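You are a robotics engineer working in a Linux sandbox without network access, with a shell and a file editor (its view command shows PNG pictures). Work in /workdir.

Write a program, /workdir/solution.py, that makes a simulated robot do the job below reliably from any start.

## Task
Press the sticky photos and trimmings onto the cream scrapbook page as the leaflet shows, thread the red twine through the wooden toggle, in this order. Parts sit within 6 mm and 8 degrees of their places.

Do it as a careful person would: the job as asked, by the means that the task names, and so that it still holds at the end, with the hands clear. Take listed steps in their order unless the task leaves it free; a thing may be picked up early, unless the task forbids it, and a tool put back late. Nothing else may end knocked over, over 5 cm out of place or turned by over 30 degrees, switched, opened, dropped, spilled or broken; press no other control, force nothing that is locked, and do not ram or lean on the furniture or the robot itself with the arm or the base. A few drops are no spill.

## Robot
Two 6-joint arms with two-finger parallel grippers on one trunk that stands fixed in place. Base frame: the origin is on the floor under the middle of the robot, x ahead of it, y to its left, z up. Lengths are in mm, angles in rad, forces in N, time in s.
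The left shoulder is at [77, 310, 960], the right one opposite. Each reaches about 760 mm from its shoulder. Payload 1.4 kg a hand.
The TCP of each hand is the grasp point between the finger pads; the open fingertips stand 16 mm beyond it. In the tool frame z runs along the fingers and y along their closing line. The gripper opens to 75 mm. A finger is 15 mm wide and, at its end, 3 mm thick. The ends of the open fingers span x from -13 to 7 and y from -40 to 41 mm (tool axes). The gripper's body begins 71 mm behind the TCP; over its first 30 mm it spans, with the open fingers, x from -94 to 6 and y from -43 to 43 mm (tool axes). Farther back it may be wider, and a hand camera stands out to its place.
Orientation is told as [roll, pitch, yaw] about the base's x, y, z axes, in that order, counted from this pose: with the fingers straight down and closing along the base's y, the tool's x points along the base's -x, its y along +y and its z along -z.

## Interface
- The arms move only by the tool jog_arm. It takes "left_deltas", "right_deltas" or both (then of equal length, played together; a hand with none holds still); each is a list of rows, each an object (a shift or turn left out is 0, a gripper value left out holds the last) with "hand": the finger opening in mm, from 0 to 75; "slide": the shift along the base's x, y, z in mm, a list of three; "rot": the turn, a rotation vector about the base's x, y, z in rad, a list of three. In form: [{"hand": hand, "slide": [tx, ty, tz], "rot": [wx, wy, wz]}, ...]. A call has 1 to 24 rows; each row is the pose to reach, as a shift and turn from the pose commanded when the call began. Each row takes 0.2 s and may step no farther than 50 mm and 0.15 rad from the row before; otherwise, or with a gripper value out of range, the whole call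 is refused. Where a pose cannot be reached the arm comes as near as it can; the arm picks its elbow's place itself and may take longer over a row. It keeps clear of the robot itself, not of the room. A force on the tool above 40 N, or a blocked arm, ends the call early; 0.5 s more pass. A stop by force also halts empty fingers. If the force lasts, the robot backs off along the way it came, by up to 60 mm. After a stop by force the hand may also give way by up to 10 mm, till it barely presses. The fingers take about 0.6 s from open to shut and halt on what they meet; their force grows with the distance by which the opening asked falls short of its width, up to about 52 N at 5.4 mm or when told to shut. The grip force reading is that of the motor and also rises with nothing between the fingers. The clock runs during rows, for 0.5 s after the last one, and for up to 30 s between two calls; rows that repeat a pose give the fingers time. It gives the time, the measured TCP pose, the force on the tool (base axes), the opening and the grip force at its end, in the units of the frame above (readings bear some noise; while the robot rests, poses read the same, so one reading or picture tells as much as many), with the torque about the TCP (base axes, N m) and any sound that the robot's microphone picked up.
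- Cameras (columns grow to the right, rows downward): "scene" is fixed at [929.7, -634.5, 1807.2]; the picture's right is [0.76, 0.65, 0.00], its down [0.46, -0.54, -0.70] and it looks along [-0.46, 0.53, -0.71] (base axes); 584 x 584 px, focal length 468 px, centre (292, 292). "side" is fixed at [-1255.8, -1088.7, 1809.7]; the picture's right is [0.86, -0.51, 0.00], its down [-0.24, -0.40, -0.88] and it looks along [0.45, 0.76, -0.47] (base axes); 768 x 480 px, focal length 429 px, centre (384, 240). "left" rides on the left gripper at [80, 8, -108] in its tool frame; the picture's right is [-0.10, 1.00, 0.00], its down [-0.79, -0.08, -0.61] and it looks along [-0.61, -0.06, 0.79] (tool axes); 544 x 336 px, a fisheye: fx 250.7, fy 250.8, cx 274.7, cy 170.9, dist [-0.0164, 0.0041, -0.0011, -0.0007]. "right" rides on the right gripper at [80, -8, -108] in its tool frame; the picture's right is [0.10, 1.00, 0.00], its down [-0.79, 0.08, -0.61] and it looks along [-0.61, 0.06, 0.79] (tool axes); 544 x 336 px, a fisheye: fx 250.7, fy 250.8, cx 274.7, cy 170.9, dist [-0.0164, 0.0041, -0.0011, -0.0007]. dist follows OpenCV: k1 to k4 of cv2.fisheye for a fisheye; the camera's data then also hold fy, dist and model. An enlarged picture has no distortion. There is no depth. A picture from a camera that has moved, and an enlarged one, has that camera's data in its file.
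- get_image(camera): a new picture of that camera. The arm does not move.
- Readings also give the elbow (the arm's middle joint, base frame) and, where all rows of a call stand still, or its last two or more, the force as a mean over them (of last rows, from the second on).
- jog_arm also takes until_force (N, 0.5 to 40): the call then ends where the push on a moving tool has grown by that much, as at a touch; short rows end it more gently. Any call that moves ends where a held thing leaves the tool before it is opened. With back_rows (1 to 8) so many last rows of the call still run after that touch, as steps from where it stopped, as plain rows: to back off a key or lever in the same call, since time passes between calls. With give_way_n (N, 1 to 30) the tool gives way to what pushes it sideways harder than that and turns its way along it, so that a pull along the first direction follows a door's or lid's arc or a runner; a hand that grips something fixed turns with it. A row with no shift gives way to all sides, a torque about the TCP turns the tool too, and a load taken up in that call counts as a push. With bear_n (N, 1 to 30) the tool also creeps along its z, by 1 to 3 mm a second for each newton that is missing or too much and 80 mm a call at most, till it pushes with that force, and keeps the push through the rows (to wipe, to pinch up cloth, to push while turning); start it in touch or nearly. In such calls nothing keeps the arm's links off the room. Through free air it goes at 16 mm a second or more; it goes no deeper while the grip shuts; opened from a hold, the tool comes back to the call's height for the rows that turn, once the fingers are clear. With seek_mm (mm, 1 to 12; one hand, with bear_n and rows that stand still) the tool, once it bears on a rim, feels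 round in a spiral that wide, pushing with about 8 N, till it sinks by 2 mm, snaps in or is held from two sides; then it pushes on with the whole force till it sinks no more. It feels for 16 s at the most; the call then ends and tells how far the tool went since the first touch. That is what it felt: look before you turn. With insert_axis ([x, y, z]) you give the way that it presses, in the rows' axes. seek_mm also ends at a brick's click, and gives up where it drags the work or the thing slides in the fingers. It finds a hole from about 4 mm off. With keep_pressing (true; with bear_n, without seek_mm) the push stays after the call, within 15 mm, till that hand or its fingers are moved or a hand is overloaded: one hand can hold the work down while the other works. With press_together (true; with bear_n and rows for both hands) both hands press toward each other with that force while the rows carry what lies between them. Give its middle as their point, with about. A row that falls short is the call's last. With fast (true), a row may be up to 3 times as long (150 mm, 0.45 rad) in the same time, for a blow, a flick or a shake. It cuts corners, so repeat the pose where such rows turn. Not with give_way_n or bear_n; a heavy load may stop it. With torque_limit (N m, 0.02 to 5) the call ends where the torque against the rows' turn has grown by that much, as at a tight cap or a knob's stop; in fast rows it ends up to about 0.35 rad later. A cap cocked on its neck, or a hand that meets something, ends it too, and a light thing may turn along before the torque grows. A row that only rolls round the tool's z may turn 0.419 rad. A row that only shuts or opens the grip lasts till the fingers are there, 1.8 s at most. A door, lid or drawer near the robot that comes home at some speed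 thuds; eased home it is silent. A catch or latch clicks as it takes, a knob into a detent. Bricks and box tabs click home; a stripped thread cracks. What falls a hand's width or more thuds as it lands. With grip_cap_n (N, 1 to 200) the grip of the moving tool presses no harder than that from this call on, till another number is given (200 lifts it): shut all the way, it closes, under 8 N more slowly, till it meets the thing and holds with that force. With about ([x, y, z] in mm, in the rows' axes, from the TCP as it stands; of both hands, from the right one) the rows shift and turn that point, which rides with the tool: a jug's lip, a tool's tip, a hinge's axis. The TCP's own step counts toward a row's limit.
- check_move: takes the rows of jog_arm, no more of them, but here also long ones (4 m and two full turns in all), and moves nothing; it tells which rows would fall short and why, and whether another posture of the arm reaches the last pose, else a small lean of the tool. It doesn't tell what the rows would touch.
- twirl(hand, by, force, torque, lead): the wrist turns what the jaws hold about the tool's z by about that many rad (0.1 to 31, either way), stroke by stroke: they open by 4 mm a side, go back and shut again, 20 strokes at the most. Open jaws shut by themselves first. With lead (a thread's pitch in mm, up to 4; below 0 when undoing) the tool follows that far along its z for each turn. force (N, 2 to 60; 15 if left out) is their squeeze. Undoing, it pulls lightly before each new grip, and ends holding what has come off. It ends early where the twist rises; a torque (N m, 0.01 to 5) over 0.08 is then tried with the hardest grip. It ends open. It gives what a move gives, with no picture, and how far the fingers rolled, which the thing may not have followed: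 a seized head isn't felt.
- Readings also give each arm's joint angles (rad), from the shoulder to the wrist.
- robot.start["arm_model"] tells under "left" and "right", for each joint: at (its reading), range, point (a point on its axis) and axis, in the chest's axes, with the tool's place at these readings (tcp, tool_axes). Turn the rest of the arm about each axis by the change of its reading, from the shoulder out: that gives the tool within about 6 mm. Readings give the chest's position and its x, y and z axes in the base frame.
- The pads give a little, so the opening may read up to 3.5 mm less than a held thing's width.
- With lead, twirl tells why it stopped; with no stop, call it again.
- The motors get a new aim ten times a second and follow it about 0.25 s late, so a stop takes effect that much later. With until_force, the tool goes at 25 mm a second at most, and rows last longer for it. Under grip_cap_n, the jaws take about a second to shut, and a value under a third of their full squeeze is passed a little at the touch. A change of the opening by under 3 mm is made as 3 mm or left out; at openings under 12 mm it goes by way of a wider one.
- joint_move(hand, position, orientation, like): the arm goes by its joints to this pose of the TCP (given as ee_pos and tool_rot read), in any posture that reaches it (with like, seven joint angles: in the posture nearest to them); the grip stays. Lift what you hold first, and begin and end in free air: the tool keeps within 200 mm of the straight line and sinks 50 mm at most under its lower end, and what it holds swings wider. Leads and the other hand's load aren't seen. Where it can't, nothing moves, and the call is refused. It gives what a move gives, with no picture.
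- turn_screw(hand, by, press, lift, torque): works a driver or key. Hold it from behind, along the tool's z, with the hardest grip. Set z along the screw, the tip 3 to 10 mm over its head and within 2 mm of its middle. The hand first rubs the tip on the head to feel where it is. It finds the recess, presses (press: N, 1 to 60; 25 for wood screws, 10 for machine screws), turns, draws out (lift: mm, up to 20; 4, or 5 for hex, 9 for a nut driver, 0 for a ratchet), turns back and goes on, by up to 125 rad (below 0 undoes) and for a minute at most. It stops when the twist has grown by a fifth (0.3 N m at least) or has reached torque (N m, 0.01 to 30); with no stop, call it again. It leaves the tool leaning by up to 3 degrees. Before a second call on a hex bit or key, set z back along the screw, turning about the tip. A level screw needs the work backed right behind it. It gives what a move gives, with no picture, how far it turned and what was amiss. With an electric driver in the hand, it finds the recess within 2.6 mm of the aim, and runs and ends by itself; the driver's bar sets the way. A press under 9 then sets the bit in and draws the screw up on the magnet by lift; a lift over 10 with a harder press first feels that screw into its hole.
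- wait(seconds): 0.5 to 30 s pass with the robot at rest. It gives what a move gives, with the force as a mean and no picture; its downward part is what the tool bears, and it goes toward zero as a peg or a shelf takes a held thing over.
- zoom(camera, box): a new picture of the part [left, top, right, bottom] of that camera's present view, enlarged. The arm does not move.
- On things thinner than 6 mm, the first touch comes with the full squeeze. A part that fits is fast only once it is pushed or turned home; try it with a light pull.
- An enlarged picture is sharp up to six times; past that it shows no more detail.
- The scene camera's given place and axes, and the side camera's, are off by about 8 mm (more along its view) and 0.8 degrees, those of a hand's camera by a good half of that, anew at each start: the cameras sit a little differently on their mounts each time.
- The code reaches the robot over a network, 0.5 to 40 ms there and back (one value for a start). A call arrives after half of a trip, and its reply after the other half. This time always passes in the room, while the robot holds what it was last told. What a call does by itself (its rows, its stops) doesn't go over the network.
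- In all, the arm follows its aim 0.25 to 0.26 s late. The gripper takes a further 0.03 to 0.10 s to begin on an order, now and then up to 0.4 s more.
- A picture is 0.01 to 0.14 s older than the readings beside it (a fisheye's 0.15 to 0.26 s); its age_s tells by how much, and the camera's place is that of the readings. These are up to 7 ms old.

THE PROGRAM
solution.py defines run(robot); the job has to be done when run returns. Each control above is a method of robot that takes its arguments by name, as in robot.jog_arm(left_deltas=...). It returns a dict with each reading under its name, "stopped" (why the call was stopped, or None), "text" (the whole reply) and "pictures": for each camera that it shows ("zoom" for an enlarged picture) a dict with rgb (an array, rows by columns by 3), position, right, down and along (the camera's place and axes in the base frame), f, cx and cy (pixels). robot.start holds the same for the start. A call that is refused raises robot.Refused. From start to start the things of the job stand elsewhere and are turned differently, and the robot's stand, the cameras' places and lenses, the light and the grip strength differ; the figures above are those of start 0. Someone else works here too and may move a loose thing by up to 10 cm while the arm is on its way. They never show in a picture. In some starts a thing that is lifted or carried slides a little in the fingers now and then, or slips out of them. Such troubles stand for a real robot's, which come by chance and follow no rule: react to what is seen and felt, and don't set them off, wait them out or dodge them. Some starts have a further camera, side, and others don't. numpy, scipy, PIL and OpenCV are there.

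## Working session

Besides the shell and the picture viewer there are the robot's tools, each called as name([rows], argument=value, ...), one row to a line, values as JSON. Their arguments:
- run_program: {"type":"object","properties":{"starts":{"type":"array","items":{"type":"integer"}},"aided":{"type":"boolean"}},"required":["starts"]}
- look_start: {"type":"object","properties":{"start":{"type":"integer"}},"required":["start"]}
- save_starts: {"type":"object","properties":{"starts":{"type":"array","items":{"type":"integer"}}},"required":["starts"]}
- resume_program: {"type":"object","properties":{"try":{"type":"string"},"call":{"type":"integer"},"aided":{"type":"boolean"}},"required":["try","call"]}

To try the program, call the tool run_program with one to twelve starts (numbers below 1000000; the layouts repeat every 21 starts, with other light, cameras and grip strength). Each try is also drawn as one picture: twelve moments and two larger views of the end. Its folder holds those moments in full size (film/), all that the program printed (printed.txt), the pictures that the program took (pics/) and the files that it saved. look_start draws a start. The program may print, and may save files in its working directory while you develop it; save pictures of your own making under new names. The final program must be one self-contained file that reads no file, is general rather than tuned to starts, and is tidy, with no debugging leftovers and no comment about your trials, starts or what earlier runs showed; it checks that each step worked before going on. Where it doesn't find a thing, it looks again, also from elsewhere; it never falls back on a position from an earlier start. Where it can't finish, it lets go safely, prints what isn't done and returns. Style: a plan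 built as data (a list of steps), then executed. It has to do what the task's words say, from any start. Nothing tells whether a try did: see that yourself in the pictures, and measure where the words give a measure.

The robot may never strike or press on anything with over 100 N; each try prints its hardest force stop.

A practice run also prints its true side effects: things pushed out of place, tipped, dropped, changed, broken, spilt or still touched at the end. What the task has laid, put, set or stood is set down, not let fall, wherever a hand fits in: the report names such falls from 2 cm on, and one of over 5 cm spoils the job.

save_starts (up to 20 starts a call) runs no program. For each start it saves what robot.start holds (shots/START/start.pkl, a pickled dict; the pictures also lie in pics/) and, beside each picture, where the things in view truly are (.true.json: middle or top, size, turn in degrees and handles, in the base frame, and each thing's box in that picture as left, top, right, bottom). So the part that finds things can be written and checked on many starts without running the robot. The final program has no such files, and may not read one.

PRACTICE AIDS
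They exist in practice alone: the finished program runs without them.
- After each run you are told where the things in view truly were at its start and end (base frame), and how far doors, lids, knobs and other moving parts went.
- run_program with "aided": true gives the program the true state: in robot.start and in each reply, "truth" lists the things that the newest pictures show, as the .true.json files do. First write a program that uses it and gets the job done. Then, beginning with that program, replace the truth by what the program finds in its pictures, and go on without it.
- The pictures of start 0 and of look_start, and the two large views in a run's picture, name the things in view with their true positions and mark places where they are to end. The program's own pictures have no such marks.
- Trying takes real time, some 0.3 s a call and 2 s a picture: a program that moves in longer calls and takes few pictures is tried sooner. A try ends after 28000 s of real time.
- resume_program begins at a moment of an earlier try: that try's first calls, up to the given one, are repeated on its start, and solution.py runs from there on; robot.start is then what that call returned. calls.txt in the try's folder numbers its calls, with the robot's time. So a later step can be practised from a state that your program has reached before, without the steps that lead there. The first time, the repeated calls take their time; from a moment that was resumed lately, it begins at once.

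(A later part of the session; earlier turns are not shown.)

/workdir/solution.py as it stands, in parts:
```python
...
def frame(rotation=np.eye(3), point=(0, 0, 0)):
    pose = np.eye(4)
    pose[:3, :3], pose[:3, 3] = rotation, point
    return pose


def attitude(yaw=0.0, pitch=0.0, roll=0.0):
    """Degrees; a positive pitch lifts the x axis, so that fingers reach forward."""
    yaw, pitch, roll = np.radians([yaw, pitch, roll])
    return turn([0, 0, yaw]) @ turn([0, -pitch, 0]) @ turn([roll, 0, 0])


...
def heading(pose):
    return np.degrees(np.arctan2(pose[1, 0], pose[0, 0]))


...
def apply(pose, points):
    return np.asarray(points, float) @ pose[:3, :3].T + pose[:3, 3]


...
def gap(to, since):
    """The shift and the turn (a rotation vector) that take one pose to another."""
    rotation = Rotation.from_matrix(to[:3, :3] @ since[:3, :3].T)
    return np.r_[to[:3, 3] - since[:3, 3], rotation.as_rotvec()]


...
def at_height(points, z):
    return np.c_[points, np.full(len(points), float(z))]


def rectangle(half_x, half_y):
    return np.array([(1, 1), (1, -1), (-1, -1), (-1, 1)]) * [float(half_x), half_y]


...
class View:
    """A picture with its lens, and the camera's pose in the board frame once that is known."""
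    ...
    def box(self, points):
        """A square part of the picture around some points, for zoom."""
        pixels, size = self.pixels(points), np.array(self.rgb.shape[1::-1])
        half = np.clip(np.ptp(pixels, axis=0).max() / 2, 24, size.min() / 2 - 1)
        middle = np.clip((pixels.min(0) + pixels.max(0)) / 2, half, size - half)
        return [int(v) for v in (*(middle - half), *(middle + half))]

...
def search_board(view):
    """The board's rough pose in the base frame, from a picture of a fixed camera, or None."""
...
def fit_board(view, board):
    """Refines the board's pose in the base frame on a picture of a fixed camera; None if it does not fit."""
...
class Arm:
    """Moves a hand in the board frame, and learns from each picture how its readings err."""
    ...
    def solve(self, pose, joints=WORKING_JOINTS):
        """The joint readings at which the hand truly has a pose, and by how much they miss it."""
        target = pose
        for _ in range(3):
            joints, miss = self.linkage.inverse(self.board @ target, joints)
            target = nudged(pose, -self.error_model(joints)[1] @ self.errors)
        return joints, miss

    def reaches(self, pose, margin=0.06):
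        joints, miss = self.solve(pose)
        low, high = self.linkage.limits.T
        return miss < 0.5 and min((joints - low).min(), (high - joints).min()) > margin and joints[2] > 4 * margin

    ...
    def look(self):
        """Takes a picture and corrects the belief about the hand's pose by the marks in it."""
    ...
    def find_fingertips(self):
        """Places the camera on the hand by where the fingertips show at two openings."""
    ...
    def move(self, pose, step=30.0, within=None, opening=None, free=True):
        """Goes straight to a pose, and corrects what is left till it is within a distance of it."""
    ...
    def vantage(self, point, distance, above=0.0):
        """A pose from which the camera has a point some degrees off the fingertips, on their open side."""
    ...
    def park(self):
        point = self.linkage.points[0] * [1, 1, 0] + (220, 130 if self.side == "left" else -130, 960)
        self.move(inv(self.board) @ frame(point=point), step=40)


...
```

```bash
cd /workdir && cat src/c_view.py
```

```text
# ---------------------------------------------------------------- pictures

def sample(image, pixels):
    flat = pixels.reshape(len(pixels), -1, 2).astype(np.float32)
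    values = cv2.remap(image, flat, None, cv2.INTER_LINEAR, borderMode=cv2.BORDER_REPLICATE)
    return values.reshape(pixels.shape[:-1] + image.shape[2:])


class View:
    """A picture with its lens, and the camera's pose in the board frame once that is known."""

    def __init__(self, picture):
        self.lens, self.rgb = picture, picture["rgb"]
        self.fisheye = picture.get("model") == "fisheye"
        left, _, right = np.linalg.svd(np.array([picture["right"], picture["down"], picture["along"]]).T)
        self.told = frame(left @ right, picture["position"])
        self.pose = self.told
        self.hidden = np.zeros(self.rgb.shape[:2], np.uint8)
        self.grey = np.log(cv2.GaussianBlur(self.rgb[..., 1].astype(np.float32), (0, 0), 0.7) + 12)

    def pixels(self, points, pose=None):
        pose = self.pose if pose is None else pose
        ray, lens = (np.asarray(points, float) - pose[:3, 3]) @ pose[:3, :3], self.lens
        if self.fisheye:
            radius = np.maximum(np.hypot(ray[..., 0], ray[..., 1]), 1e-9)
            angle = np.arctan2(radius, ray[..., 2])
            scale = angle * np.polyval([*lens["dist"][::-1], 1], angle ** 2) / radius
            scale = np.where(angle < 1.02, scale, 1e2)
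        else:
            scale = 1 / np.maximum(ray[..., 2], 1e-2)
        focal = np.array([lens["f"], lens.get("fy", lens["f"])])
        return ray[..., :2] * scale[..., None] * focal + (lens["cx"], lens["cy"])

    def rays(self, pixels):
        """Directions, in the camera's axes, of pixels of a picture without distortion."""
        plane = (np.atleast_2d(pixels) - (self.lens["cx"], self.lens["cy"])) / self.lens["f"]
        return unit(at_height(plane, 1))

    def clear(self, pixels, margin=3):
        """Which pixels lie in the picture and are not hidden."""
        size = np.array(self.rgb.shape[1::-1])
        inside = ((pixels > margin) & (pixels < size - 1 - margin)).all(-1)
        index = np.clip(pixels, 0, size - 1).astype(int)
        return inside & (self.hidden[index[..., 1], index[..., 0]] == 0)

    def hide(self, points):
        corners = np.clip(self.pixels(points), -9000, 9000).astype(np.int32)
        cv2.fillConvexPoly(self.hidden, cv2.convexHull(corners), 1)

    def box(self, points):
        """A square part of the picture around some points, for zoom."""
        pixels, size = self.pixels(points), np.array(self.rgb.shape[1::-1])
        half = np.clip(np.ptp(pixels, axis=0).max() / 2, 24, size.min() / 2 - 1)
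        middle = np.clip((pixels.min(0) + pixels.max(0)) / 2, half, size - half)
        return [int(v) for v in (*(middle - half), *(middle + half))]

    def across(self, points, normals, pose=None):
        """Pixels of points on lines, with the lines' normals and tangents there, and pixels per mm."""
        pixels = self.pixels(points, pose)
        tangent = unit(self.pixels(points + 0.5 * normals[1], pose) - pixels)
        normal = tangent[:, ::-1] * [-1, 1]
        scale = 2 * ((self.pixels(points + 0.5 * normals[0], pose) - pixels) * normal).sum(1)
        return pixels, normal * np.sign(scale)[:, None], tangent, np.abs(scale)


def profiles(image, pixels, normal, tangent, offsets):
    """The image across lines, averaged over a short stretch along them."""
    grid = offsets[:, None, None] * normal[:, None, None] + np.arange(-3, 4, 1.5)[:, None] * tangent[:, None, None]
    return sample(image, pixels[:, None, None] + grid).mean(2)


def peak(strength, shape, offsets, reach):
    """For each row, the offset within reach of the greatest strength (refined on shape) and that strength."""
    rows = np.arange(len(strength))
    best = 1 + np.where(np.abs(offsets) <= reach[:, None], strength, -1e9)[:, 1:-1].argmax(1)
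    before, here, after = (shape[rows, best + k] for k in (-1, 0, 1))
    return offsets[best] + np.clip((before - after) / 2 / np.minimum(before - 2 * here + after, -1e-6), -1, 1), best


def fit_to_lines(project, pose, guess, firmness, found, normal, weight, reach):
    """Moves a pose till the points that it projects meet the lines found; a robust least squares fit."""
    steps = np.diag([0.1] * 3 + [0.001] * 3)
    for tolerance in np.geomspace(max(1, reach / 2), max(0.6, reach / 16), 6):
        pixels = project(pose)
        miss = ((found - pixels) * normal).sum(1)
        slopes = np.stack([((project(nudged(pose, s)) - pixels) * normal).sum(1) / s.sum() for s in steps], 1)
        slopes[np.abs(slopes).max(1) > 1e5] = 0
        trust = weight / (1 + (miss / tolerance) ** 2) ** 2 / (2 * tolerance) ** 2
        information = slopes.T @ (slopes * trust[:, None])
        pull = slopes.T @ (trust * miss) - firmness @ gap(pose, guess)
        pose = nudged(pose, np.linalg.solve(information + firmness, pull))
    return pose, information, miss


def fit_camera(view, pose, guess, spread, stages):
    """Fits the camera's pose to the printed marks, stage by stage (rank of marks, search in pixels).

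    Returns the pose, what the picture tells of it (an information matrix), the number of marks met,
    and the number met among those that a slip by one square of the grid would lose.
    """
    information, met, telling = np.zeros((6, 6)), 0, 0
    width = 2 if view.lens["f"] < 400 else 3
    for rank, reach in stages:
        marks = MARKS[MARKS[:, 7] <= rank]
        marks = marks[view.clear(view.pixels(marks[:, :3], pose), 4)]
        pixels, normal, tangent, scale = view.across(marks[:, :3], (marks[:, 3:6], np.cross(marks[:, 3:6], UP)), pose)
        sharp = (scale < 50) & (scale > np.array([0.12, 0.35, 0.7])[marks[:, 7].astype(int)])
        marks, pixels, normal, tangent, scale = (a[sharp] for a in (marks, pixels, normal, tangent, scale))
        if len(marks) < 8:
            continue
        offsets = np.arange(-reach - width - 1, reach + width + 2)
        grey = profiles(view.grey, pixels, normal, tangent, offsets)
        before, here, after = grey[:, :-2 * width], grey[:, width:-width], grey[:, 2 * width:]
        kind = marks[:, 6:7].astype(int)
        contrast = np.choose(kind, [np.minimum(before, after) - here, here - np.maximum(before, after),
                                    (after - before) / 4])
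        shape = np.choose(kind, [before + after - 2 * here, 2 * here - before - after, np.exp(after) - np.exp(before)])
        limit = np.where(marks[:, 7] == 2, np.minimum(reach, 4 * scale), reach)
        offset, best = peak(np.where(kind == EDGE, shape, contrast), shape, offsets[width:-width], limit)
        seen = contrast[np.arange(len(best)), best] > np.array([0.02, 0.04, 0.06])[kind[:, 0]]
        marks, found, normal = marks[seen], (pixels + offset[:, None] * normal)[seen], normal[seen]
        pose, information, miss = fit_to_lines(lambda p: view.pixels(marks[:, :3], p), pose, guess, inv(spread),
                                               found, normal, np.where(marks[:, 6] == EDGE, 0.5, 1), reach)
        good = np.abs(miss) < 1
        met, telling = good.sum(), (good & (marks[:, 6] != LIGHT_LINE)).sum()
    return pose, information, met, telling


def top_view(view, middle, half, z, step):
    """The plane at height z as seen from above (rows along x, columns along y), with what of it is in sight."""
    x, y = (np.arange(-h, h + step, step) + m for m, h in zip(middle, np.broadcast_to(half, 2)))
    grid = np.stack(np.broadcast_arrays(x[:, None], y[None], z), -1).astype(float)
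    pixels = view.pixels(grid)
    return sample(view.rgb, pixels), view.clear(pixels), grid


def search_board(view):
    """The board's rough pose in the base frame, from a picture of a fixed camera, or None."""
    def features(rgb):
        rgb = np.log(cv2.GaussianBlur(rgb.astype(np.float32), (0, 0), 1) + 15)
        return np.dstack([rgb[..., 1], 1.5 * (rgb[..., 0] - rgb[..., 1])])

    step, best = 6.0, (0.6, None)
    ahead = np.arange(-35, 36) * step
    grid = np.stack(np.meshgrid(ahead[3:-3], ahead, indexing="ij"), -1)
    patterns = {}
    for yaw in range(-40, 41, 5):
        x, y = np.abs(grid @ attitude(yaw)[:2, :2]).transpose(2, 0, 1)
        layers = [(x < 139) & (y < 142), (x < 152) & (y < 152), x < 164]
        colours = [(205, 200, 190), (160, 65, 70), (52, 54, 64)]
        patterns[yaw] = features(np.select([m[..., None] for m in layers], colours, (180, 155, 120)))
    for z in range(600, 901, 20):
        rgb, in_sight, grid = top_view(view, (520, 0), (480, 680), z, step)
        seen = features(np.where(in_sight[..., None], rgb, 120))
        for yaw, pattern in patterns.items():
            _, score, _, (column, row) = cv2.minMaxLoc(cv2.matchTemplate(seen, pattern, cv2.TM_CCOEFF_NORMED))
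            if score > best[0]:
                x, y, _ = grid[row + pattern.shape[0] // 2, column + pattern.shape[1] // 2]
                best = score, lying(x, y, z, yaw)
    return best[1]


def fit_board(view, board):
    """Refines the board's pose in the base frame on a picture of a fixed camera; None if it does not fit."""
    view.pose = inv(board) @ view.told
    lever = np.eye(6)
    lever[:3, 3:] = np.cross(np.eye(3), view.pose[:3, 3]).T
    spread = lever @ np.diag(np.square([30, 30, 30, 0.02, 0.02, 0.1])) @ lever.T
    view.pose, _, _, telling = fit_camera(view, view.pose, view.pose, spread,
                                          ((0, 30), (0, 14), (0, 8), (1, 6), (1, 4), (2, 2)))
    board = view.told @ inv(view.pose)
    return lying(*board[:3, 3], heading(board)) if telling > 80 else None


def fingertip_ray(view, expected):
    """The direction, in the camera's axes, of a dark fingertip near a pixel, against the page."""
    half = int(0.085 * view.lens["f"])
    left, top = np.maximum(expected.astype(int) - half, 0)
    patch = view.rgb[top:int(expected[1]) + half, left:int(expected[0]) + half, 1]
    patch = cv2.resize(cv2.GaussianBlur(patch.astype(np.float32), (0, 0), 1), None, fx=4, fy=4)
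    dark, light = np.percentile(patch, (2, 70))
    size = int(view.lens["f"] / 60) * 2 + 1
    finger = cv2.morphologyEx((patch < (dark + light) / 2).astype(np.uint8), cv2.MORPH_OPEN,
                              cv2.getStructuringElement(cv2.MORPH_ELLIPSE, (size, size)))
    count, labels, stats, _ = cv2.connectedComponentsWithStats(finger)
    if count < 2 or light < 2 * dark:
        raise Failed("a fingertip does not show against the page")
    finger = labels == 1 + stats[1:, cv2.CC_STAT_AREA].argmax()
    row = np.flatnonzero(finger.any(1))[0]
    column = np.flatnonzero(finger[min(row + size // 3, len(finger) - 1)]).mean()
    return view.rays([left + (column - 1.5) / 4, top + (row - 2) / 4])[0]
```

```bash
cd /workdir && cat src/e_arm.py dev/x_survey.py dev/x1.py
```

```text
# ---------------------------------------------------------------- arms

# A hand's own frame is at the middle of the fingers' flat ends: x away from the camera, y along the
# closing line, z back along the fingers.
FINGERS_DOWN = np.diag([-1.0, 1.0, -1.0])
HAND_IN_TOOL = frame(FINGERS_DOWN, (2, 0, 16))
END_HALF = 5.0                                                 # half the length of a finger's flat end
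FRICTION = np.array([2.5, 14, 10, 7, 7, 6]) * 1e-3             # rad by which each joint trails its command
STIFFNESS = np.array([80, 80, 80, 40, 10, 10]) * 1e3           # N mm per rad
WORKING_JOINTS = np.array([0, 1, 1, 1, np.pi / 2, 0])


class Linkage:
    """The kinematics of an arm in the base frame, from the robot's own description."""

    def __init__(self, start, side):
        model = start["arm_model"][side]
        chest = frame(np.array(start["chest axes"]).T, start["chest position"])
        moving = [i for i, (low, high) in enumerate(model["range"]) if high > low]
        self.zero, self.limits = np.array(model["at"])[moving], np.array(model["range"])[moving]
        self.points = apply(chest, model["point"])[moving]
        self.axes = unit(np.array(model["axis"])[moving] @ chest[:3, :3].T)
        tool = chest @ frame(np.array(model["tool_axes"]).T, model["tcp"])
        self.hand = frame(Rotation.from_matrix(tool[:3, :3]).as_matrix(), tool[:3, 3]) @ HAND_IN_TOOL

    def forward(self, joints):
        """The hand's pose and its Jacobian."""
        rotation, shift, points, axes = np.eye(3), np.zeros(3), [], []
        for axis, point, angle in zip(self.axes, self.points, joints - self.zero):
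            points.append(rotation @ point + shift)
            axes.append(rotation @ axis)
            rotation = rotation @ turn(axis * angle)
            shift = points[-1] - rotation @ point
        pose = frame(rotation, shift) @ self.hand
        return pose, np.vstack([np.cross(axes, pose[:3, 3] - points).T, np.transpose(axes)])

    def inverse(self, pose, joints=WORKING_JOINTS):
        """The joints that come nearest to a pose, and by how much they miss it."""
        weight, before = np.array([1, 1, 1, 200, 200, 200.0]), np.inf
        for _ in range(40):
            now, jacobian = self.forward(joints)
            miss, jacobian = weight * gap(pose, now), weight[:, None] * jacobian
            if norm(miss) < 0.02 or abs(before - norm(miss)) < 0.003 * norm(miss):
                break
            before = norm(miss)
            step = np.linalg.solve(jacobian.T @ jacobian + 10 * np.eye(6), jacobian.T @ miss)
            joints = np.clip(joints + step * min(1, 0.4 / np.abs(step).max()), *self.limits.T)
        return joints, norm(miss)


class Arm:
    """Moves a hand in the board frame, and learns from each picture how its readings err."""

    # Spreads of the errors: joint zeros, sag, joint gains, the hand, the board, and a local remainder.
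    LOCAL = np.array([1.2] * 3 + [0.004] * 3)
    SPREADS = np.r_[[0.025] * 5, 0.05, [0.02] * 4, [0.006] * 6, [1.5] * 3, [0.01] * 3,
                    15, 15, 15, 0.003, 0.003, 0.025, LOCAL]

    def __init__(self, robot, side):
        self.robot, self.side = robot, side
        self.linkage = Linkage(robot.start, side)
        self.board = np.eye(4)
        self.errors, self.doubt = np.zeros(len(self.SPREADS)), np.diag(self.SPREADS ** 2)
        self.joints, self.droop = self.linkage.zero, np.zeros(6)
        self.read(robot.start)
        self.command, self.aim = self.reading, self.joints
        self.overview = View(robot.start["pictures"][side])
        self.camera = inv(self.reading) @ self.overview.told

    def read(self, reply):
        rotation = Rotation.from_euler("xyz", reply[f"{self.side}_tool_rot"]).as_matrix() @ FINGERS_DOWN
        self.reading = frame(rotation, reply[f"{self.side}_ee_pos"]) @ HAND_IN_TOOL
        self.joints = self.linkage.inverse(self.reading, self.joints)[0]
        self.opening = reply[f"{self.side}_gripper_width"]
        self.force = np.array(reply.get(f"{self.side}_mean force", reply[f"{self.side}_wrist_force"]))

    # -- where the hand truly is

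    def error_model(self, joints):
        """The hand's pose by the readings, and how each error would move it."""
        pose, jacobian = self.linkage.forward(joints)
        pose, spin = inv(self.board) @ pose, np.kron(np.eye(2), self.board[:3, :3].T)
        jacobian = spin @ jacobian
        load = -(jacobian[2] + np.cross(jacobian[3:].T, pose[:3, :3] @ (30, 0, 80))[:, 2]) / 400
        board = np.eye(6)
        board[:3, 3:] = np.cross(np.eye(3), pose[:3, 3]).T
        return pose, np.hstack([jacobian, (jacobian * load)[:, 1:5], jacobian * (joints - WORKING_JOINTS),
                                np.kron(np.eye(2), pose[:3, :3]), board, np.eye(6)])

    @property
    def pose(self):
        pose, model = self.error_model(self.joints)
        return nudged(pose, model @ self.errors)

    def solve(self, pose, joints=WORKING_JOINTS):
        """The joint readings at which the hand truly has a pose, and by how much they miss it."""
        target = pose
        for _ in range(3):
            joints, miss = self.linkage.inverse(self.board @ target, joints)
            target = nudged(pose, -self.error_model(joints)[1] @ self.errors)
        return joints, miss

    def reaches(self, pose, margin=0.06):
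        joints, miss = self.solve(pose)
        low, high = self.linkage.limits.T
        return miss < 0.5 and min((joints - low).min(), (high - joints).min()) > margin and joints[2] > 4 * margin

    def bearing(self, point):
        """The direction of a point from the shoulder, in degrees."""
        x, y, _ = point - apply(inv(self.board), self.linkage.points[0])
        return np.degrees(np.arctan2(y, x))

    def picture(self, around=None):
        """A picture from where the hand is believed to be, enlarged around some points if given."""
        self.overview.pose = self.pose @ self.camera
        if around is None:
            view = self.overview = View(self.robot.get_image(camera=self.side)["pictures"][self.side])
        else:
            view = View(self.robot.zoom(camera=self.side, box=self.overview.box(around))["pictures"]["zoom"])
        view.pose = self.pose @ self.camera
        return view

    def hide_fingers(self, view):
        half = self.opening / 2
        for side in (1, -1):
            corners = [(-7, -1, -1), (-7, 5, -1), (7, -1, -1), (7, 5, -1), (-9, 9, 15), (22, -1, 15), (-9, -1, 15),
                       (-9, 32, 65), (-9, -1, 65), (60, -1, 65), (60, 32, 65)]
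            view.hide(apply(self.pose, [(x, side * (half + y), z) for x, y, z in corners]))
        view.hide(apply(self.pose, [(x, y, z) for x in (-5, 90) for y in (-75, 75) for z in (72, 120)]))

    def look(self):
        """Takes a picture and corrects the belief about the hand's pose by the marks in it."""
        view = self.picture()
        self.hide_fingers(view)
        believed, model = self.pose, self.error_model(self.joints)[1]
        lever = np.eye(6)
        lever[:3, 3:] = np.cross(np.eye(3), view.pose[:3, 3] - believed[:3, 3]).T
        spread = lever @ (model @ self.doubt @ model.T + np.diag(self.LOCAL ** 2)) @ lever.T
        fine = ((1, 5), (2, 3), (2, 2))
        if np.trace(spread[:3, :3]) > 150:
            searches = [((0, 50), (0, 25), (0, 12), (1, 10)) + fine, ((0, 25), (1, 14), (1, 8)) + fine]
        else:
            searches = [fine, ((0, 14), (1, 8)) + fine]
        fits = [fit_camera(view, view.pose, view.pose, spread, stages) for stages in searches]
        camera, information, met, telling = max(fits, key=lambda fit: fit[2] + 3 * fit[3])
        view.located = met > 60 and telling > 10
        if view.located:
            noise = inv(lever.T @ information @ lever + np.diag(0.01 / self.LOCAL ** 2)) * 0.5
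            surprise = gap(camera @ inv(self.camera), believed)
            gain = self.doubt @ model.T @ inv(model @ self.doubt @ model.T + noise)
            self.errors = self.errors + gain @ surprise
            self.doubt = self.doubt - gain @ model @ self.doubt
            view.pose = self.pose @ self.camera
        return view

    def find_fingertips(self):
        """Places the camera on the hand by where the fingertips show at two openings."""
        rows, values = [np.array([[0, 0, 0, 1.0]])], [[1.65]]
        for opening in (30, 75):
            self.grip(opening)
            view = self.picture(apply(self.pose, [(-END_HALF, y, 0) for y in (-55, 55)]))
            for side in (1, -1):
                corner = np.array([-END_HALF, side * self.opening / 2, 0])
                ray = self.camera[:3, :3] @ fingertip_ray(view, view.pixels(corner + (0, side * 1.65, 0), self.camera))
                off_ray = np.eye(3) - np.outer(ray, ray)
                rows.append(np.c_[off_ray, -side * off_ray[:, 1]])
                values.append(off_ray @ corner)
        rows, values = np.vstack(rows), np.hstack(values)
        answer = np.linalg.lstsq(rows, values, rcond=None)[0]
        if np.abs(rows @ answer - values).max() > 0.8 or norm(answer[:3] - self.camera[:3, 3]) > 20:
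            raise Failed("the fingertips do not show where they can be")
        self.camera = frame(self.camera[:3, :3], answer[:3])

    # -- moving

    def jog(self, aims, opening=None, **options):
        """Commands the joints to each aim in turn; False if the robot ended that early."""
        poses, before = [self.command], self.reading
        for aim in aims:
            last, change = poses[-1], gap(self.linkage.forward(aim)[0], poses[-1])
            count = 1 + int(max(norm(change[:3]) / 45, norm(change[3:]) / 0.14))
            poses += [nudged(last, change * (k + 1) / count) for k in range(count)]
        complete = True
        while complete and len(poses) > 1:
            tools = [pose @ inv(HAND_IN_TOOL) for pose in poses[:25]]
            rows = [{"slide": c[:3].tolist(), "rot": c[3:].tolist()} for c in (gap(t, tools[0]) for t in tools[1:])]
            if opening is not None:
                rows = [dict(row, hand=float(np.clip(opening, 0, 75))) for row in rows]
            reply = self.robot.jog_arm(**{f"{self.side}_deltas": rows}, **options)
            self.read(reply)
            complete = not reply["stopped"] and "out of reach" not in reply["text"]
            if complete:
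                poses = poses[len(rows):]
            else:
                way = [nudged(a, gap(b, a) * k / 10) for a, b in zip(poses, poses[1:25]) for k in range(11)]
                poses = [min(way, key=lambda pose: norm(gap(pose, self.reading) * [1, 1, 1, 50, 50, 50]))]
        self.command = poses[0]
        self.aim = self.linkage.inverse(self.command, self.joints)[0]
        kept = np.exp(-0.03 - norm(gap(self.reading, before) * [1, 1, 1, 100, 100, 100]) / 150)
        fade = np.r_[np.ones(len(self.errors) - 6), [kept] * 6]
        self.errors, self.doubt = fade * self.errors, self.doubt * np.outer(fade, fade)
        self.doubt[-6:, -6:] += np.diag((1 - kept ** 2) * self.LOCAL ** 2)
        return complete

    def follow(self, path, opening=None, free=True):
        """Runs through joint positions with the command leading by each joint's friction."""
        ways = np.tanh(np.diff([self.joints, *path], axis=0) / 0.001)
        low, high = self.linkage.limits.T
        aims = np.clip(path + ways * FRICTION + self.droop, low + 0.01, high - 0.01)
        complete = self.jog([*aims, aims[-1]], opening)
        if complete and free:
            lag = self.aim - self.joints - ways[-1] * FRICTION
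            self.droop = np.clip(self.droop + ways[-1] ** 2 * (lag - self.droop), -0.03, 0.03)
        return complete

    def line(self, pose, step):
        """Joint positions along the straight way to a pose."""
        start = self.pose
        change, path = gap(pose, start), [self.joints]
        count = 1 + int(max(norm(change[:3]) / step, norm(change[3:]) / 0.1))
        for k in range(count):
            path.append(self.solve(nudged(start, change * (k + 1) / count), path[-1])[0])
        return np.array(path[1:])

    def move(self, pose, step=30.0, within=None, opening=None, free=True):
        """Goes straight to a pose, and corrects what is left till it is within a distance of it."""
        complete = self.follow(self.line(pose, step), opening, free)
        for _ in range(6 if within else 0):
            if not complete or norm(gap(pose, self.pose) * [1, 1, 1, 30, 30, 30]) < within:
                break
            complete = self.follow(self.line(pose, step))
        return complete

    def grip(self, opening, **options):
        return self.jog([self.aim] * 4, opening, **options)

    def push(self, force):
        """Bears on what the hand touches with a force (N, board axes)."""
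        torque = (self.board[:3, :3] @ force) @ self.linkage.forward(self.joints)[1][:3]
        lead = torque / STIFFNESS + np.tanh(torque / 200) * FRICTION + self.droop
        shares = (0.25, 0.5, 0.75, 1, 1, 1, 1, 1)
        return self.jog([self.aim + share * (self.joints + lead - self.aim) for share in shares])

    def vantage(self, point, distance, above=0.0):
        """A pose from which the camera has a point some degrees off the fingertips, on their open side."""
        sight = attitude(pitch=-above) @ unit(-self.camera[:3, 3])
        for pitch in range(0, 46, 5):
            for swing in (0, 15, -15):
                rotation = attitude(self.bearing(point) + swing, pitch)
                pose = frame(rotation, point - rotation @ (distance * sight + self.camera[:3, 3]))
                if pose[2, 3] > 45 and self.reaches(pose):
                    return pose
        return None

    def park(self):
        point = self.linkage.points[0] * [1, 1, 0] + (220, 130 if self.side == "left" else -130, 960)
        self.move(inv(self.board) @ frame(point=point), step=40)


import pickle,time
LOG=[]
def survey(robot):
    arms={s:Arm(robot,s) for s in('left','right')}
    for a in arms.values(): a.park()
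    v=View(robot.get_image(camera='scene')['pictures']['scene'])
    board=search_board(v)
    z=View(robot.zoom(camera='scene',box=v.box(apply(board,at_height(rectangle(190,190),0))))['pictures']['zoom'])
    b2=fit_board(z,board)
    T={t['name']:t for t in robot.start['truth']}
    page=np.array(T['wooden toggle']['centre'])+[75,-220,-18]
    print('board',board[:3,3]-page,heading(board),b2[:3,3]-page,heading(b2))
    for a in arms.values(): a.board=b2
    return arms,page,z
def calibrate(a):
    a.move(a.vantage(np.array([0,0,2.]),270),step=40)
    c=a.camera[:3,3].copy(); a.find_fingertips(); p=a.pose; v=a.look()
    print(a.side,'cam',a.camera[:3,3]-c,v.located,gap(a.pose,p)*[1,1,1,57,57,57])
np.set_printoptions(precision=1,suppress=True,linewidth=170)
def run(robot):
    arms,page,z=survey(robot)
    LOG.append(('scene',z.lens,z.pose,None))
    for s,spots in(('right',[(100,-215,0),(-5,-215,0),(45,-305,0),(115,-310,0),(-90,-300,-90),(-90,-205,0)]),('left',[(-75,220,0),(-75,310,0),(5,270,-90),(100,215,0),(100,310,0),(85,482,0)])):
        a=arms[s]; calibrate(a)
        for x,y,yaw in spots:
            for pt in range(0,40,5):
                P=frame(attitude(yaw,pt),(x,y,45 if y<400 else 25))
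                if a.reaches(P): break
            a.move(shifted(P,(0,0,0)) if y<400 else shifted(P,(0,0,25)))
            e0=gap(P,a.pose)[:3]; p=a.pose; v=a.look(); d=gap(a.pose,p)*[1,1,1,57,57,57]
            LOG.append(((s,x,y,'raw'),v.lens,v.pose,v.hidden))
            es=[]
            for i in range(3):
                a.move(P); es.append(norm(gap(P,a.pose)[:3]))
            p=a.pose; v=a.look(); d2=gap(a.pose,p)[:3]
            zz=a.picture(at_height(rectangle(45,45 if yaw==0 else 85)+(x,y),15 if y<400 else -10)); a.hide_fingers(zz)
            LOG.append(((s,x,y,'zoom'),zz.lens,zz.pose,zz.hidden))
            print(s[0],x,y,pt,v.located,'first',e0,'look',d,'iter',np.array(es),'look2',d2)
        if s=='left': a.move(shifted(a.pose,(0,0,40)))
        a.park()
    pickle.dump(LOG,open('log.pkl','wb'))
```

run_program(starts=[0], aided=true)

```text
start 0: the program ran to its end; ended at 91 s after 103 calls; force stops 4, the hardest at 50 N; side effects: none; picture: runs/010_start0/film.png
truly, at the start (base frame, mm): big wheel photo middle [595.0, 95.0, 766.0], turned -90.0 degrees; pier photo middle [595.0, -335.0, 766.0], turned -90.0 degrees; lighthouse photo middle [595.0, 190.0, 766.0], turned -90.0 degrees; title banner middle [500.0, 150.0, 766.0], turned -90.0 degrees; journaling tag middle [405.0, -420.0, 766.0], turned -90.0 degrees; fair ticket middle [610.0, -430.0, 766.0], turned -90.0 degrees; pink heart middle [534.0, -425.0, 766.0], turned -90.0 degrees; yellow star middle [493.0, -335.0, 766.0], turned -90.0 degrees; stitched green button middle [405.0, -325.0, 766.0], turned -90.0 degrees; stitched blue button middle [420.0, 190.0, 766.0], turned -90.0 degrees; wooden toggle middle [420.0, 100.0, 772.0], turned -90.0 degrees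; red twine middle [612.0, 362.0, 745.0]
truly, at the end (base frame, mm): big wheel photo middle [595.0, 95.0, 766.0], turned -90.0 degrees; pier photo middle [595.0, -335.0, 766.0], turned -90.0 degrees; lighthouse photo middle [595.0, 190.0, 766.0], turned -90.0 degrees; title banner middle [500.0, 150.0, 766.0], turned -90.0 degrees; journaling tag middle [405.0, -420.0, 766.0], turned -90.0 degrees; fair ticket middle [610.0, -430.0, 766.0], turned -90.0 degrees; pink heart middle [534.0, -425.0, 766.0], turned -90.0 degrees; yellow star middle [493.0, -335.0, 766.0], turned -90.0 degrees; stitched green button middle [405.0, -325.0, 766.0], turned -90.0 degrees; stitched blue button middle [420.0, 190.0, 766.0], turned -90.0 degrees; wooden toggle middle [420.0, 100.0, 772.0], turned -90.0 degrees; red twine middle [612.0, 362.0, 745.0]; scrapbook page middle [495.0, -120.0, 755.0], turned -90.0 degrees; black project board middle [495.0, -120.0, 751.0], turned -90.0 degrees
board [13. -8. 26.] 0.0 [ 9.8 -2.1 12.6] -0.012976676980460091
right cam [-4.4 -0.1  5.3] True [12.1 -2.5 14.  -0.9 -1.   3.2]
r 100 -215 15 True first [-0.9  1.7 -1.1] look [-4.   1.  -2.   0.2  0.5  0.5] iter [1.1 6.9 8. ] look2 [ 0.1 -1.4 -0.3]
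r -5 -215 0 True first [ 2.4 -0.1  1.9] look [-0.3  2.7 -0.3  0.2  0.   0.1] iter [3.4 0.5 0.9] look2 [ 0.  -0.7 -0. ]
r 45 -305 5 True first [ 0.5  1.3 -2.4] look [ 0.8  0.2  0.6  0.3 -0.1 -0.1] iter [56.  51.7 57.1] look2 [ 6.3 -0.7 -0.5]
r 115 -310 20 True first [108.7 -13.4  39.2] look [ 1.4 -0.8 -3.5 -0.1 -0.3 -0.2] iter [109.9 105.8 102.9] look2 [-3.6  1.8  1.9]
r -90 -300 0 True first [-101.8   -3.5   41.8] look [-3.2 -0.7 -0.1  0.4  0.4 -0.4] iter [3.7 3.4 4.2] look2 [-1.5 -2.2  1.3]
r -90 -205 0 True first [ 2.7 -4.5 -1.5] look [-1.4 -0.6  1.   0.   0.2 -0.2] iter [9.5 4.6 3.7] look2 [-0.1  0.8  0.3]
left cam [-3.4 -7.   2.2] True [10.8  0.1 12.1 -0.7 -0.   1.8]
l -75 220 0 True first [0.4 0.1 4.1] look [ 0.2 -0.5  2.8 -0.  -0.2 -0.1] iter [0.7 1.3 2.7] look2 [1.9 0.1 0.3]
l -75 310 0 True first [-3.  -0.8 -0.7] look [-1.5 -1.9 -0.1 -0.2  0.1 -0.1] iter [1.5 2.8 3.5] look2 [0.6 0.6 0.8]
l 5 270 0 True first [-0.1  1.6 -3.5] look [ 0.6 -0.5  0.3 -0.3 -0.3  0.2] iter [0.6 1.  1.8] look2 [-0.2 -0.7 -0.6]
l 100 215 25 True first [-1.1  0.6 -3.7] look [ 1.1 -1.8  2.1 -0.3 -0.1 -0.3] iter [13.6 11.1  1.9] look2 [0.8 0.5 1.4]
l 100 310 15 True first [-2.1  1.7 -2.6] look [ 3.9 -1.8  5.3 -0.4 -0.6 -0. ] iter [ 2.6  1.1 12.6] look2 [-2.4 -1.  -4.3]
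l 85 482 10 True first [ -2.4  -1.7 -20.6] look [-1.   0.7 -2.  -0.1  0.3  0.3] iter [ 4.4  2.3 23.3] look2 [0.4 1.7 0.9]
```

```bash
cd /workdir && cat runs/010_start0/calls.txt | cut -c1-260 | head -110
```

```text
1 1.0 s jog_arm
2 2.1 s jog_arm
3 2.1 s get_image
4 3.0 s zoom
5 5.6 s jog_arm
6 7.1 s jog_arm
7 7.1 s zoom
8 8.9 s jog_arm
9 8.9 s zoom
10 8.9 s get_image
11 11.7 s jog_arm
12 11.7 s get_image
13 12.7 s jog_arm
14 13.6 s jog_arm
15 14.5 s jog_arm
16 14.5 s get_image
17 14.6 s zoom
18 16.1 s jog_arm
19 16.1 s get_image
20 17.1 s jog_arm
21 18.0 s jog_arm
22 18.9 s jog_arm
23 19.0 s get_image
24 19.0 s zoom
25 20.6 s jog_arm
26 20.6 s get_image
27 22.5 s jog_arm
28 23.7 s jog_arm
29 25.4 s jog_arm
30 25.4 s get_image
31 25.5 s zoom
32 27.2 s jog_arm
33 27.2 s get_image
34 28.1 s jog_arm
35 28.9 s jog_arm
36 29.6 s jog_arm
37 29.6 s get_image
38 29.7 s zoom
39 30.5 s jog_arm
40 30.5 s get_image
41 34.6 s jog_arm
42 35.5 s jog_arm
43 36.4 s jog_arm
44 36.4 s get_image
45 36.5 s zoom
46 40.6 s jog_arm
47 40.6 s get_image
48 41.6 s jog_arm
49 42.5 s jog_arm
50 43.5 s jog_arm
51 43.5 s get_image
52 43.5 s zoom
53 45.5 s jog_arm
54 49.2 s jog_arm
55 50.8 s jog_arm
56 50.8 s zoom
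57 52.3 s jog_arm
58 52.3 s zoom
59 52.3 s get_image
60 54.8 s jog_arm
61 54.8 s get_image
62 55.8 s jog_arm
63 56.7 s jog_arm
64 57.6 s jog_arm
65 57.6 s get_image
66 57.7 s zoom
67 59.0 s jog_arm
68 59.0 s get_image
69 60.0 s jog_arm
70 60.9 s jog_arm
71 61.9 s jog_arm
72 61.9 s get_image
73 61.9 s zoom
74 65.9 s jog_arm
75 65.9 s get_image
76 66.9 s jog_arm
77 67.8 s jog_arm
78 68.7 s jog_arm
79 68.7 s get_image
80 68.8 s zoom
81 73.1 s jog_arm
82 73.1 s get_image
83 74.1 s jog_arm
84 75.0 s jog_arm
85 75.9 s jog_arm
86 75.9 s get_image
87 76.0 s zoom
88 78.7 s jog_arm
89 78.8 s get_image
90 79.7 s jog_arm
91 80.7 s jog_arm
92 81.6 s jog_arm
93 81.6 s get_image
94 81.7 s zoom
95 83.9 s jog_arm
96 83.9 s get_image
97 84.9 s jog_arm
98 85.8 s jog_arm
99 86.7 s jog_arm
100 86.7 s get_image
101 86.8 s zoom
102 88.0 s jog_arm
103 90.5 s jog_arm
```

View /workdir/runs/010_start0/film.png

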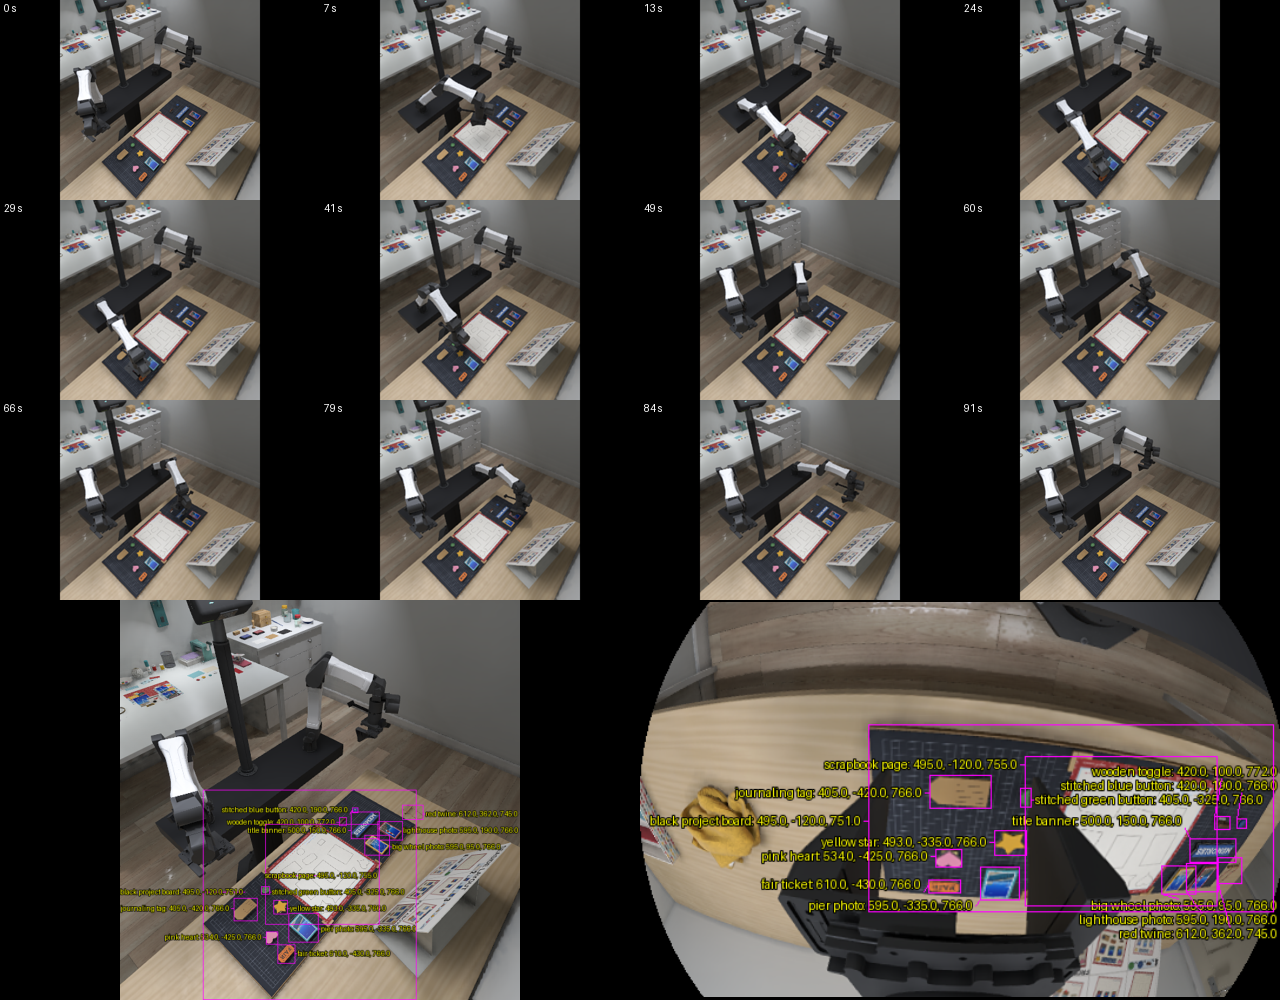

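```bash
cd /workdir && cat > dev/x_survey.py <<'EOF'


import pickle,time
LOG=[]
CALLS=[]
np.set_printoptions(precision=1,suppress=True,linewidth=170)
class Spy:
    def __init__(s,robot): s.r=robot; s.start=robot.start; s.Refused=robot.Refused; s.n=0
    def __getattr__(s,k):
        f=getattr(s.r,k)
        def g(**kw):
            s.n+=1
            r=f(**kw)
            CALLS.append((s.n,k,kw,{a:b for a,b in r.items() if a not in('pictures',)}))
            if r.get('stopped'): print('   STOP',s.n,k,r['stopped'])
            return r
        return g
def dump():
    pickle.dump(LOG,open('log.pkl','wb')); pickle.dump(CALLS,open('calls.pkl','wb'))
def survey(robot):
    arms={s:Arm(robot,s) for s in('left','right')}
    for a in arms.values(): a.park()
    v=View(robot.get_image(camera='scene')['pictures']['scene'])
    board=search_board(v)
    z=View(robot.zoom(camera='scene',box=v.box(apply(board,at_height(rectangle(190,190),0))))['pictures']['zoom'])
    b2=fit_board(z,board)
    T={t['name']:t for t in robot.start['truth']}
    page=np.array(T['wooden toggle']['centre'])+[75,-220,-18]
    print('board',board[:3,3]-page,heading(board),b2[:3,3]-page,heading(b2))
    for a in arms.values(): a.board=b2
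    return arms,page,z
def calibrate(a):
    a.move(a.vantage(np.array([0,0,2.]),270),step=40)
    c=a.camera[:3,3].copy(); a.find_fingertips(); p=a.pose; v=a.look()
    print(a.side,'cam',a.camera[:3,3]-c,v.located,gap(a.pose,p)*[1,1,1,57,57,57])
EOF
cat > dev/x2.py <<'EOF'
def run(robot):
    robot=Spy(robot)
    arms,page,z=survey(robot)
    a=arms['right']; calibrate(a)
    oj=a.jog
    def jog(aims,*k,**kw):
        j0=a.joints.copy(); r=oj(aims,*k,**kw)
        print(robot.n,r,'moved',(a.joints-j0)*1e3,'lag',(a.aim-a.joints)*1e3,'droop',a.droop*1e3,'F',a.force,np.round(a.joints,2)*100)
        return r
    a.jog=jog
    for x,y,yaw in [(100,-215,0),(-5,-215,0),(45,-305,0)]:
        for pt in range(0,40,5):
            P=frame(attitude(yaw,pt),(x,y,45))
            if a.reaches(P): break
        a.move(P); v=a.look()
        for i in range(3):
            print('want',(a.solve(P,a.joints)[0]-a.joints)*1e3)
            a.move(P); print(gap(P,a.pose)[:3])
    dump()
EOF
cat src/*.py dev/x_survey.py dev/x2.py > solution.py
```

```text
(no output)
```

run_program(starts=[0], aided=true)

```text
start 0: the program ran to its end; ended at 26 s after 25 calls; force stops 3, the hardest at 51 N; side effects: sp board is still touched; picture: runs/011_start0/film.png
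truly, at the start (base frame, mm): big wheel photo middle [595.0, 95.0, 766.0], turned -90.0 degrees; pier photo middle [595.0, -335.0, 766.0], turned -90.0 degrees; lighthouse photo middle [595.0, 190.0, 766.0], turned -90.0 degrees; title banner middle [500.0, 150.0, 766.0], turned -90.0 degrees; journaling tag middle [405.0, -420.0, 766.0], turned -90.0 degrees; fair ticket middle [610.0, -430.0, 766.0], turned -90.0 degrees; pink heart middle [534.0, -425.0, 766.0], turned -90.0 degrees; yellow star middle [493.0, -335.0, 766.0], turned -90.0 degrees; stitched green button middle [405.0, -325.0, 766.0], turned -90.0 degrees; stitched blue button middle [420.0, 190.0, 766.0], turned -90.0 degrees; wooden toggle middle [420.0, 100.0, 772.0], turned -90.0 degrees; red twine middle [612.0, 362.0, 745.0]
truly, at the end (base frame, mm): big wheel photo middle [595.0, 95.0, 766.0], turned -90.0 degrees; pier photo middle [595.0, -335.0, 766.0], turned -90.0 degrees; lighthouse photo middle [595.0, 190.0, 766.0], turned -90.0 degrees; title banner middle [500.0, 150.0, 766.0], turned -90.0 degrees; journaling tag middle [405.0, -420.0, 766.0], turned -90.0 degrees; fair ticket middle [610.0, -430.0, 766.0], turned -90.0 degrees; pink heart middle [534.0, -425.0, 766.0], turned -90.0 degrees; yellow star middle [493.0, -335.0, 766.0], turned -90.0 degrees; stitched green button middle [405.0, -325.0, 766.0], turned -90.0 degrees; stitched blue button middle [420.0, 190.0, 766.0], turned -90.0 degrees; wooden toggle middle [420.0, 100.0, 772.0], turned -90.0 degrees; red twine middle [612.0, 362.0, 745.0]; scrapbook page middle [495.0, -120.0, 755.0], turned -90.0 degrees; black project board middle [495.0, -120.0, 751.0], turned -90.0 degrees
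  -1.9 -11.1   9.3   0.1   0.3] F [-0.5  0.5 -0.6] [ -8. 117.  67. 106. 154.  -2.]
[ 1.4 -0.6  0.3]
16 True moved [ -12.2 -231.7  453.9   39.9    7.6  -11.8] lag [ -1.9 -13.8  -1.3   4.2   9.2  -3.7] droop [-1.5 -3.  -9.5  2.8 -3.5  0.3] F [ 0.5  0.  -0.1] [ -9.  94. 112. 110. 155.  -3.]
want [-0.1  6.8 -9.9  1.5  8.9  1. ]
18 True moved [  0.6   2.3 -12.7   1.    9.7   3.6] lag [ -0.2  18.6 -18.5   3.9   8.4   4.2] droop [  0.6   0.2 -11.3  -2.8   2.2   2.1] F [-1.9 -0.2  0.2] [ -9.  94. 111. 110. 156.  -2.]
[-1.7 -0.  -2.4]
want [-0.6  4.3  3.   0.2 -1.  -2.6]
19 True moved [ 0.1  8.  11.2 -0.1 -0.4 -4.9] lag [-1.4 15.  -6.8 -0.5 -4.6 -3. ] droop [ 0.6  4.6 -8.5 -2.5  1.4  0.6] F [0.8 0.3 0.5] [ -9.  95. 112. 110. 156.  -3.]
[ 3.  -0.3  3.1]
want [-0.6 -3.8 -7.9  0.1 -0.8  2.2]
20 True moved [  0.8  -2.  -16.6  -2.5  -0.6   3.8] lag [ -2.5 -14.8 -18.    0.5  -3.8   7.1] droop [  0.4   1.  -16.6  -2.5   1.    2.9] F [ 0.   0.  -0.6] [ -9.  95. 110. 109. 156.  -3.]
[-3.1 -0.4 -0.9]
21 True moved [-169.8  265.4 -533.9  178.9  -19.8 -167.1] lag [ -1.   28.5 -33.3  16.5  -7.4  -4.8] droop [-0.1 -0.8 -8.  -2.4  0.9  1.4] F [-2.1  1.   0. ] [-26. 121.  57. 127. 154. -19.]
want [   5.1  848.3 -532.8  262.5    3.4    1.5]
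   STOP 23 jog_arm stopped in row 4 (right hand): the force on the tool passed its limit at 40 N (the readings are from after the stop); the commanded pose is now the measured one
23 False moved [  2.4  14.2 170.9 -72.9   4.7  -0.4] lag [ -1.7  11.3 -24.    7.6  -8.2  -2.9] droop [  1.5  14.5 -23.3   9.5  -0.4   1.2] F [-2.7 -0.4  1. ] [-25. 123.  74. 120. 154. -19.]
[27.2 -5.5 42.4]
want [   1.    -3.4 -177.3   80.6   -4.9   -0.4]
   STOP 24 jog_arm stopped in row 7 (right hand): the force on the tool passed its limit at 51 N (the readings are from after the stop); the commanded pose is now the measured one
24 False moved [ 11.1  50.2 -84.6  79.9  33.1   4.6] lag [ -7.4 -44.7  95.2 -83.9 -41.3  -3.9] droop [  1.5  14.5 -23.3   9.5  -0.4   1.2] F [ 1.7 -0.8  5.6] [-24. 128.  65. 128. 157. -19.]
[33.2 -6.3 43.5]
want [-10.2 -53.7 -92.5   0.6 -38.2  -5. ]
   STOP 25 jog_arm stopped in row 7 (right hand): the force on the tool passed its limit at 50 N (the readings are from after the stop); the commanded pose is now the measured one
25 False moved [   0.9   81.6 -158.2  118.9    3.3   -2.3] lag [  -7.4 -107.3  221.6 -182.5  -31.9   -3.7] droop [  1.5  14.5 -23.3   9.5  -0.4   1.2] F [-3.1  0.4  1.1] [-24. 136.  50. 140. 158. -19.]
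[36.6 -6.8 42.2]
```

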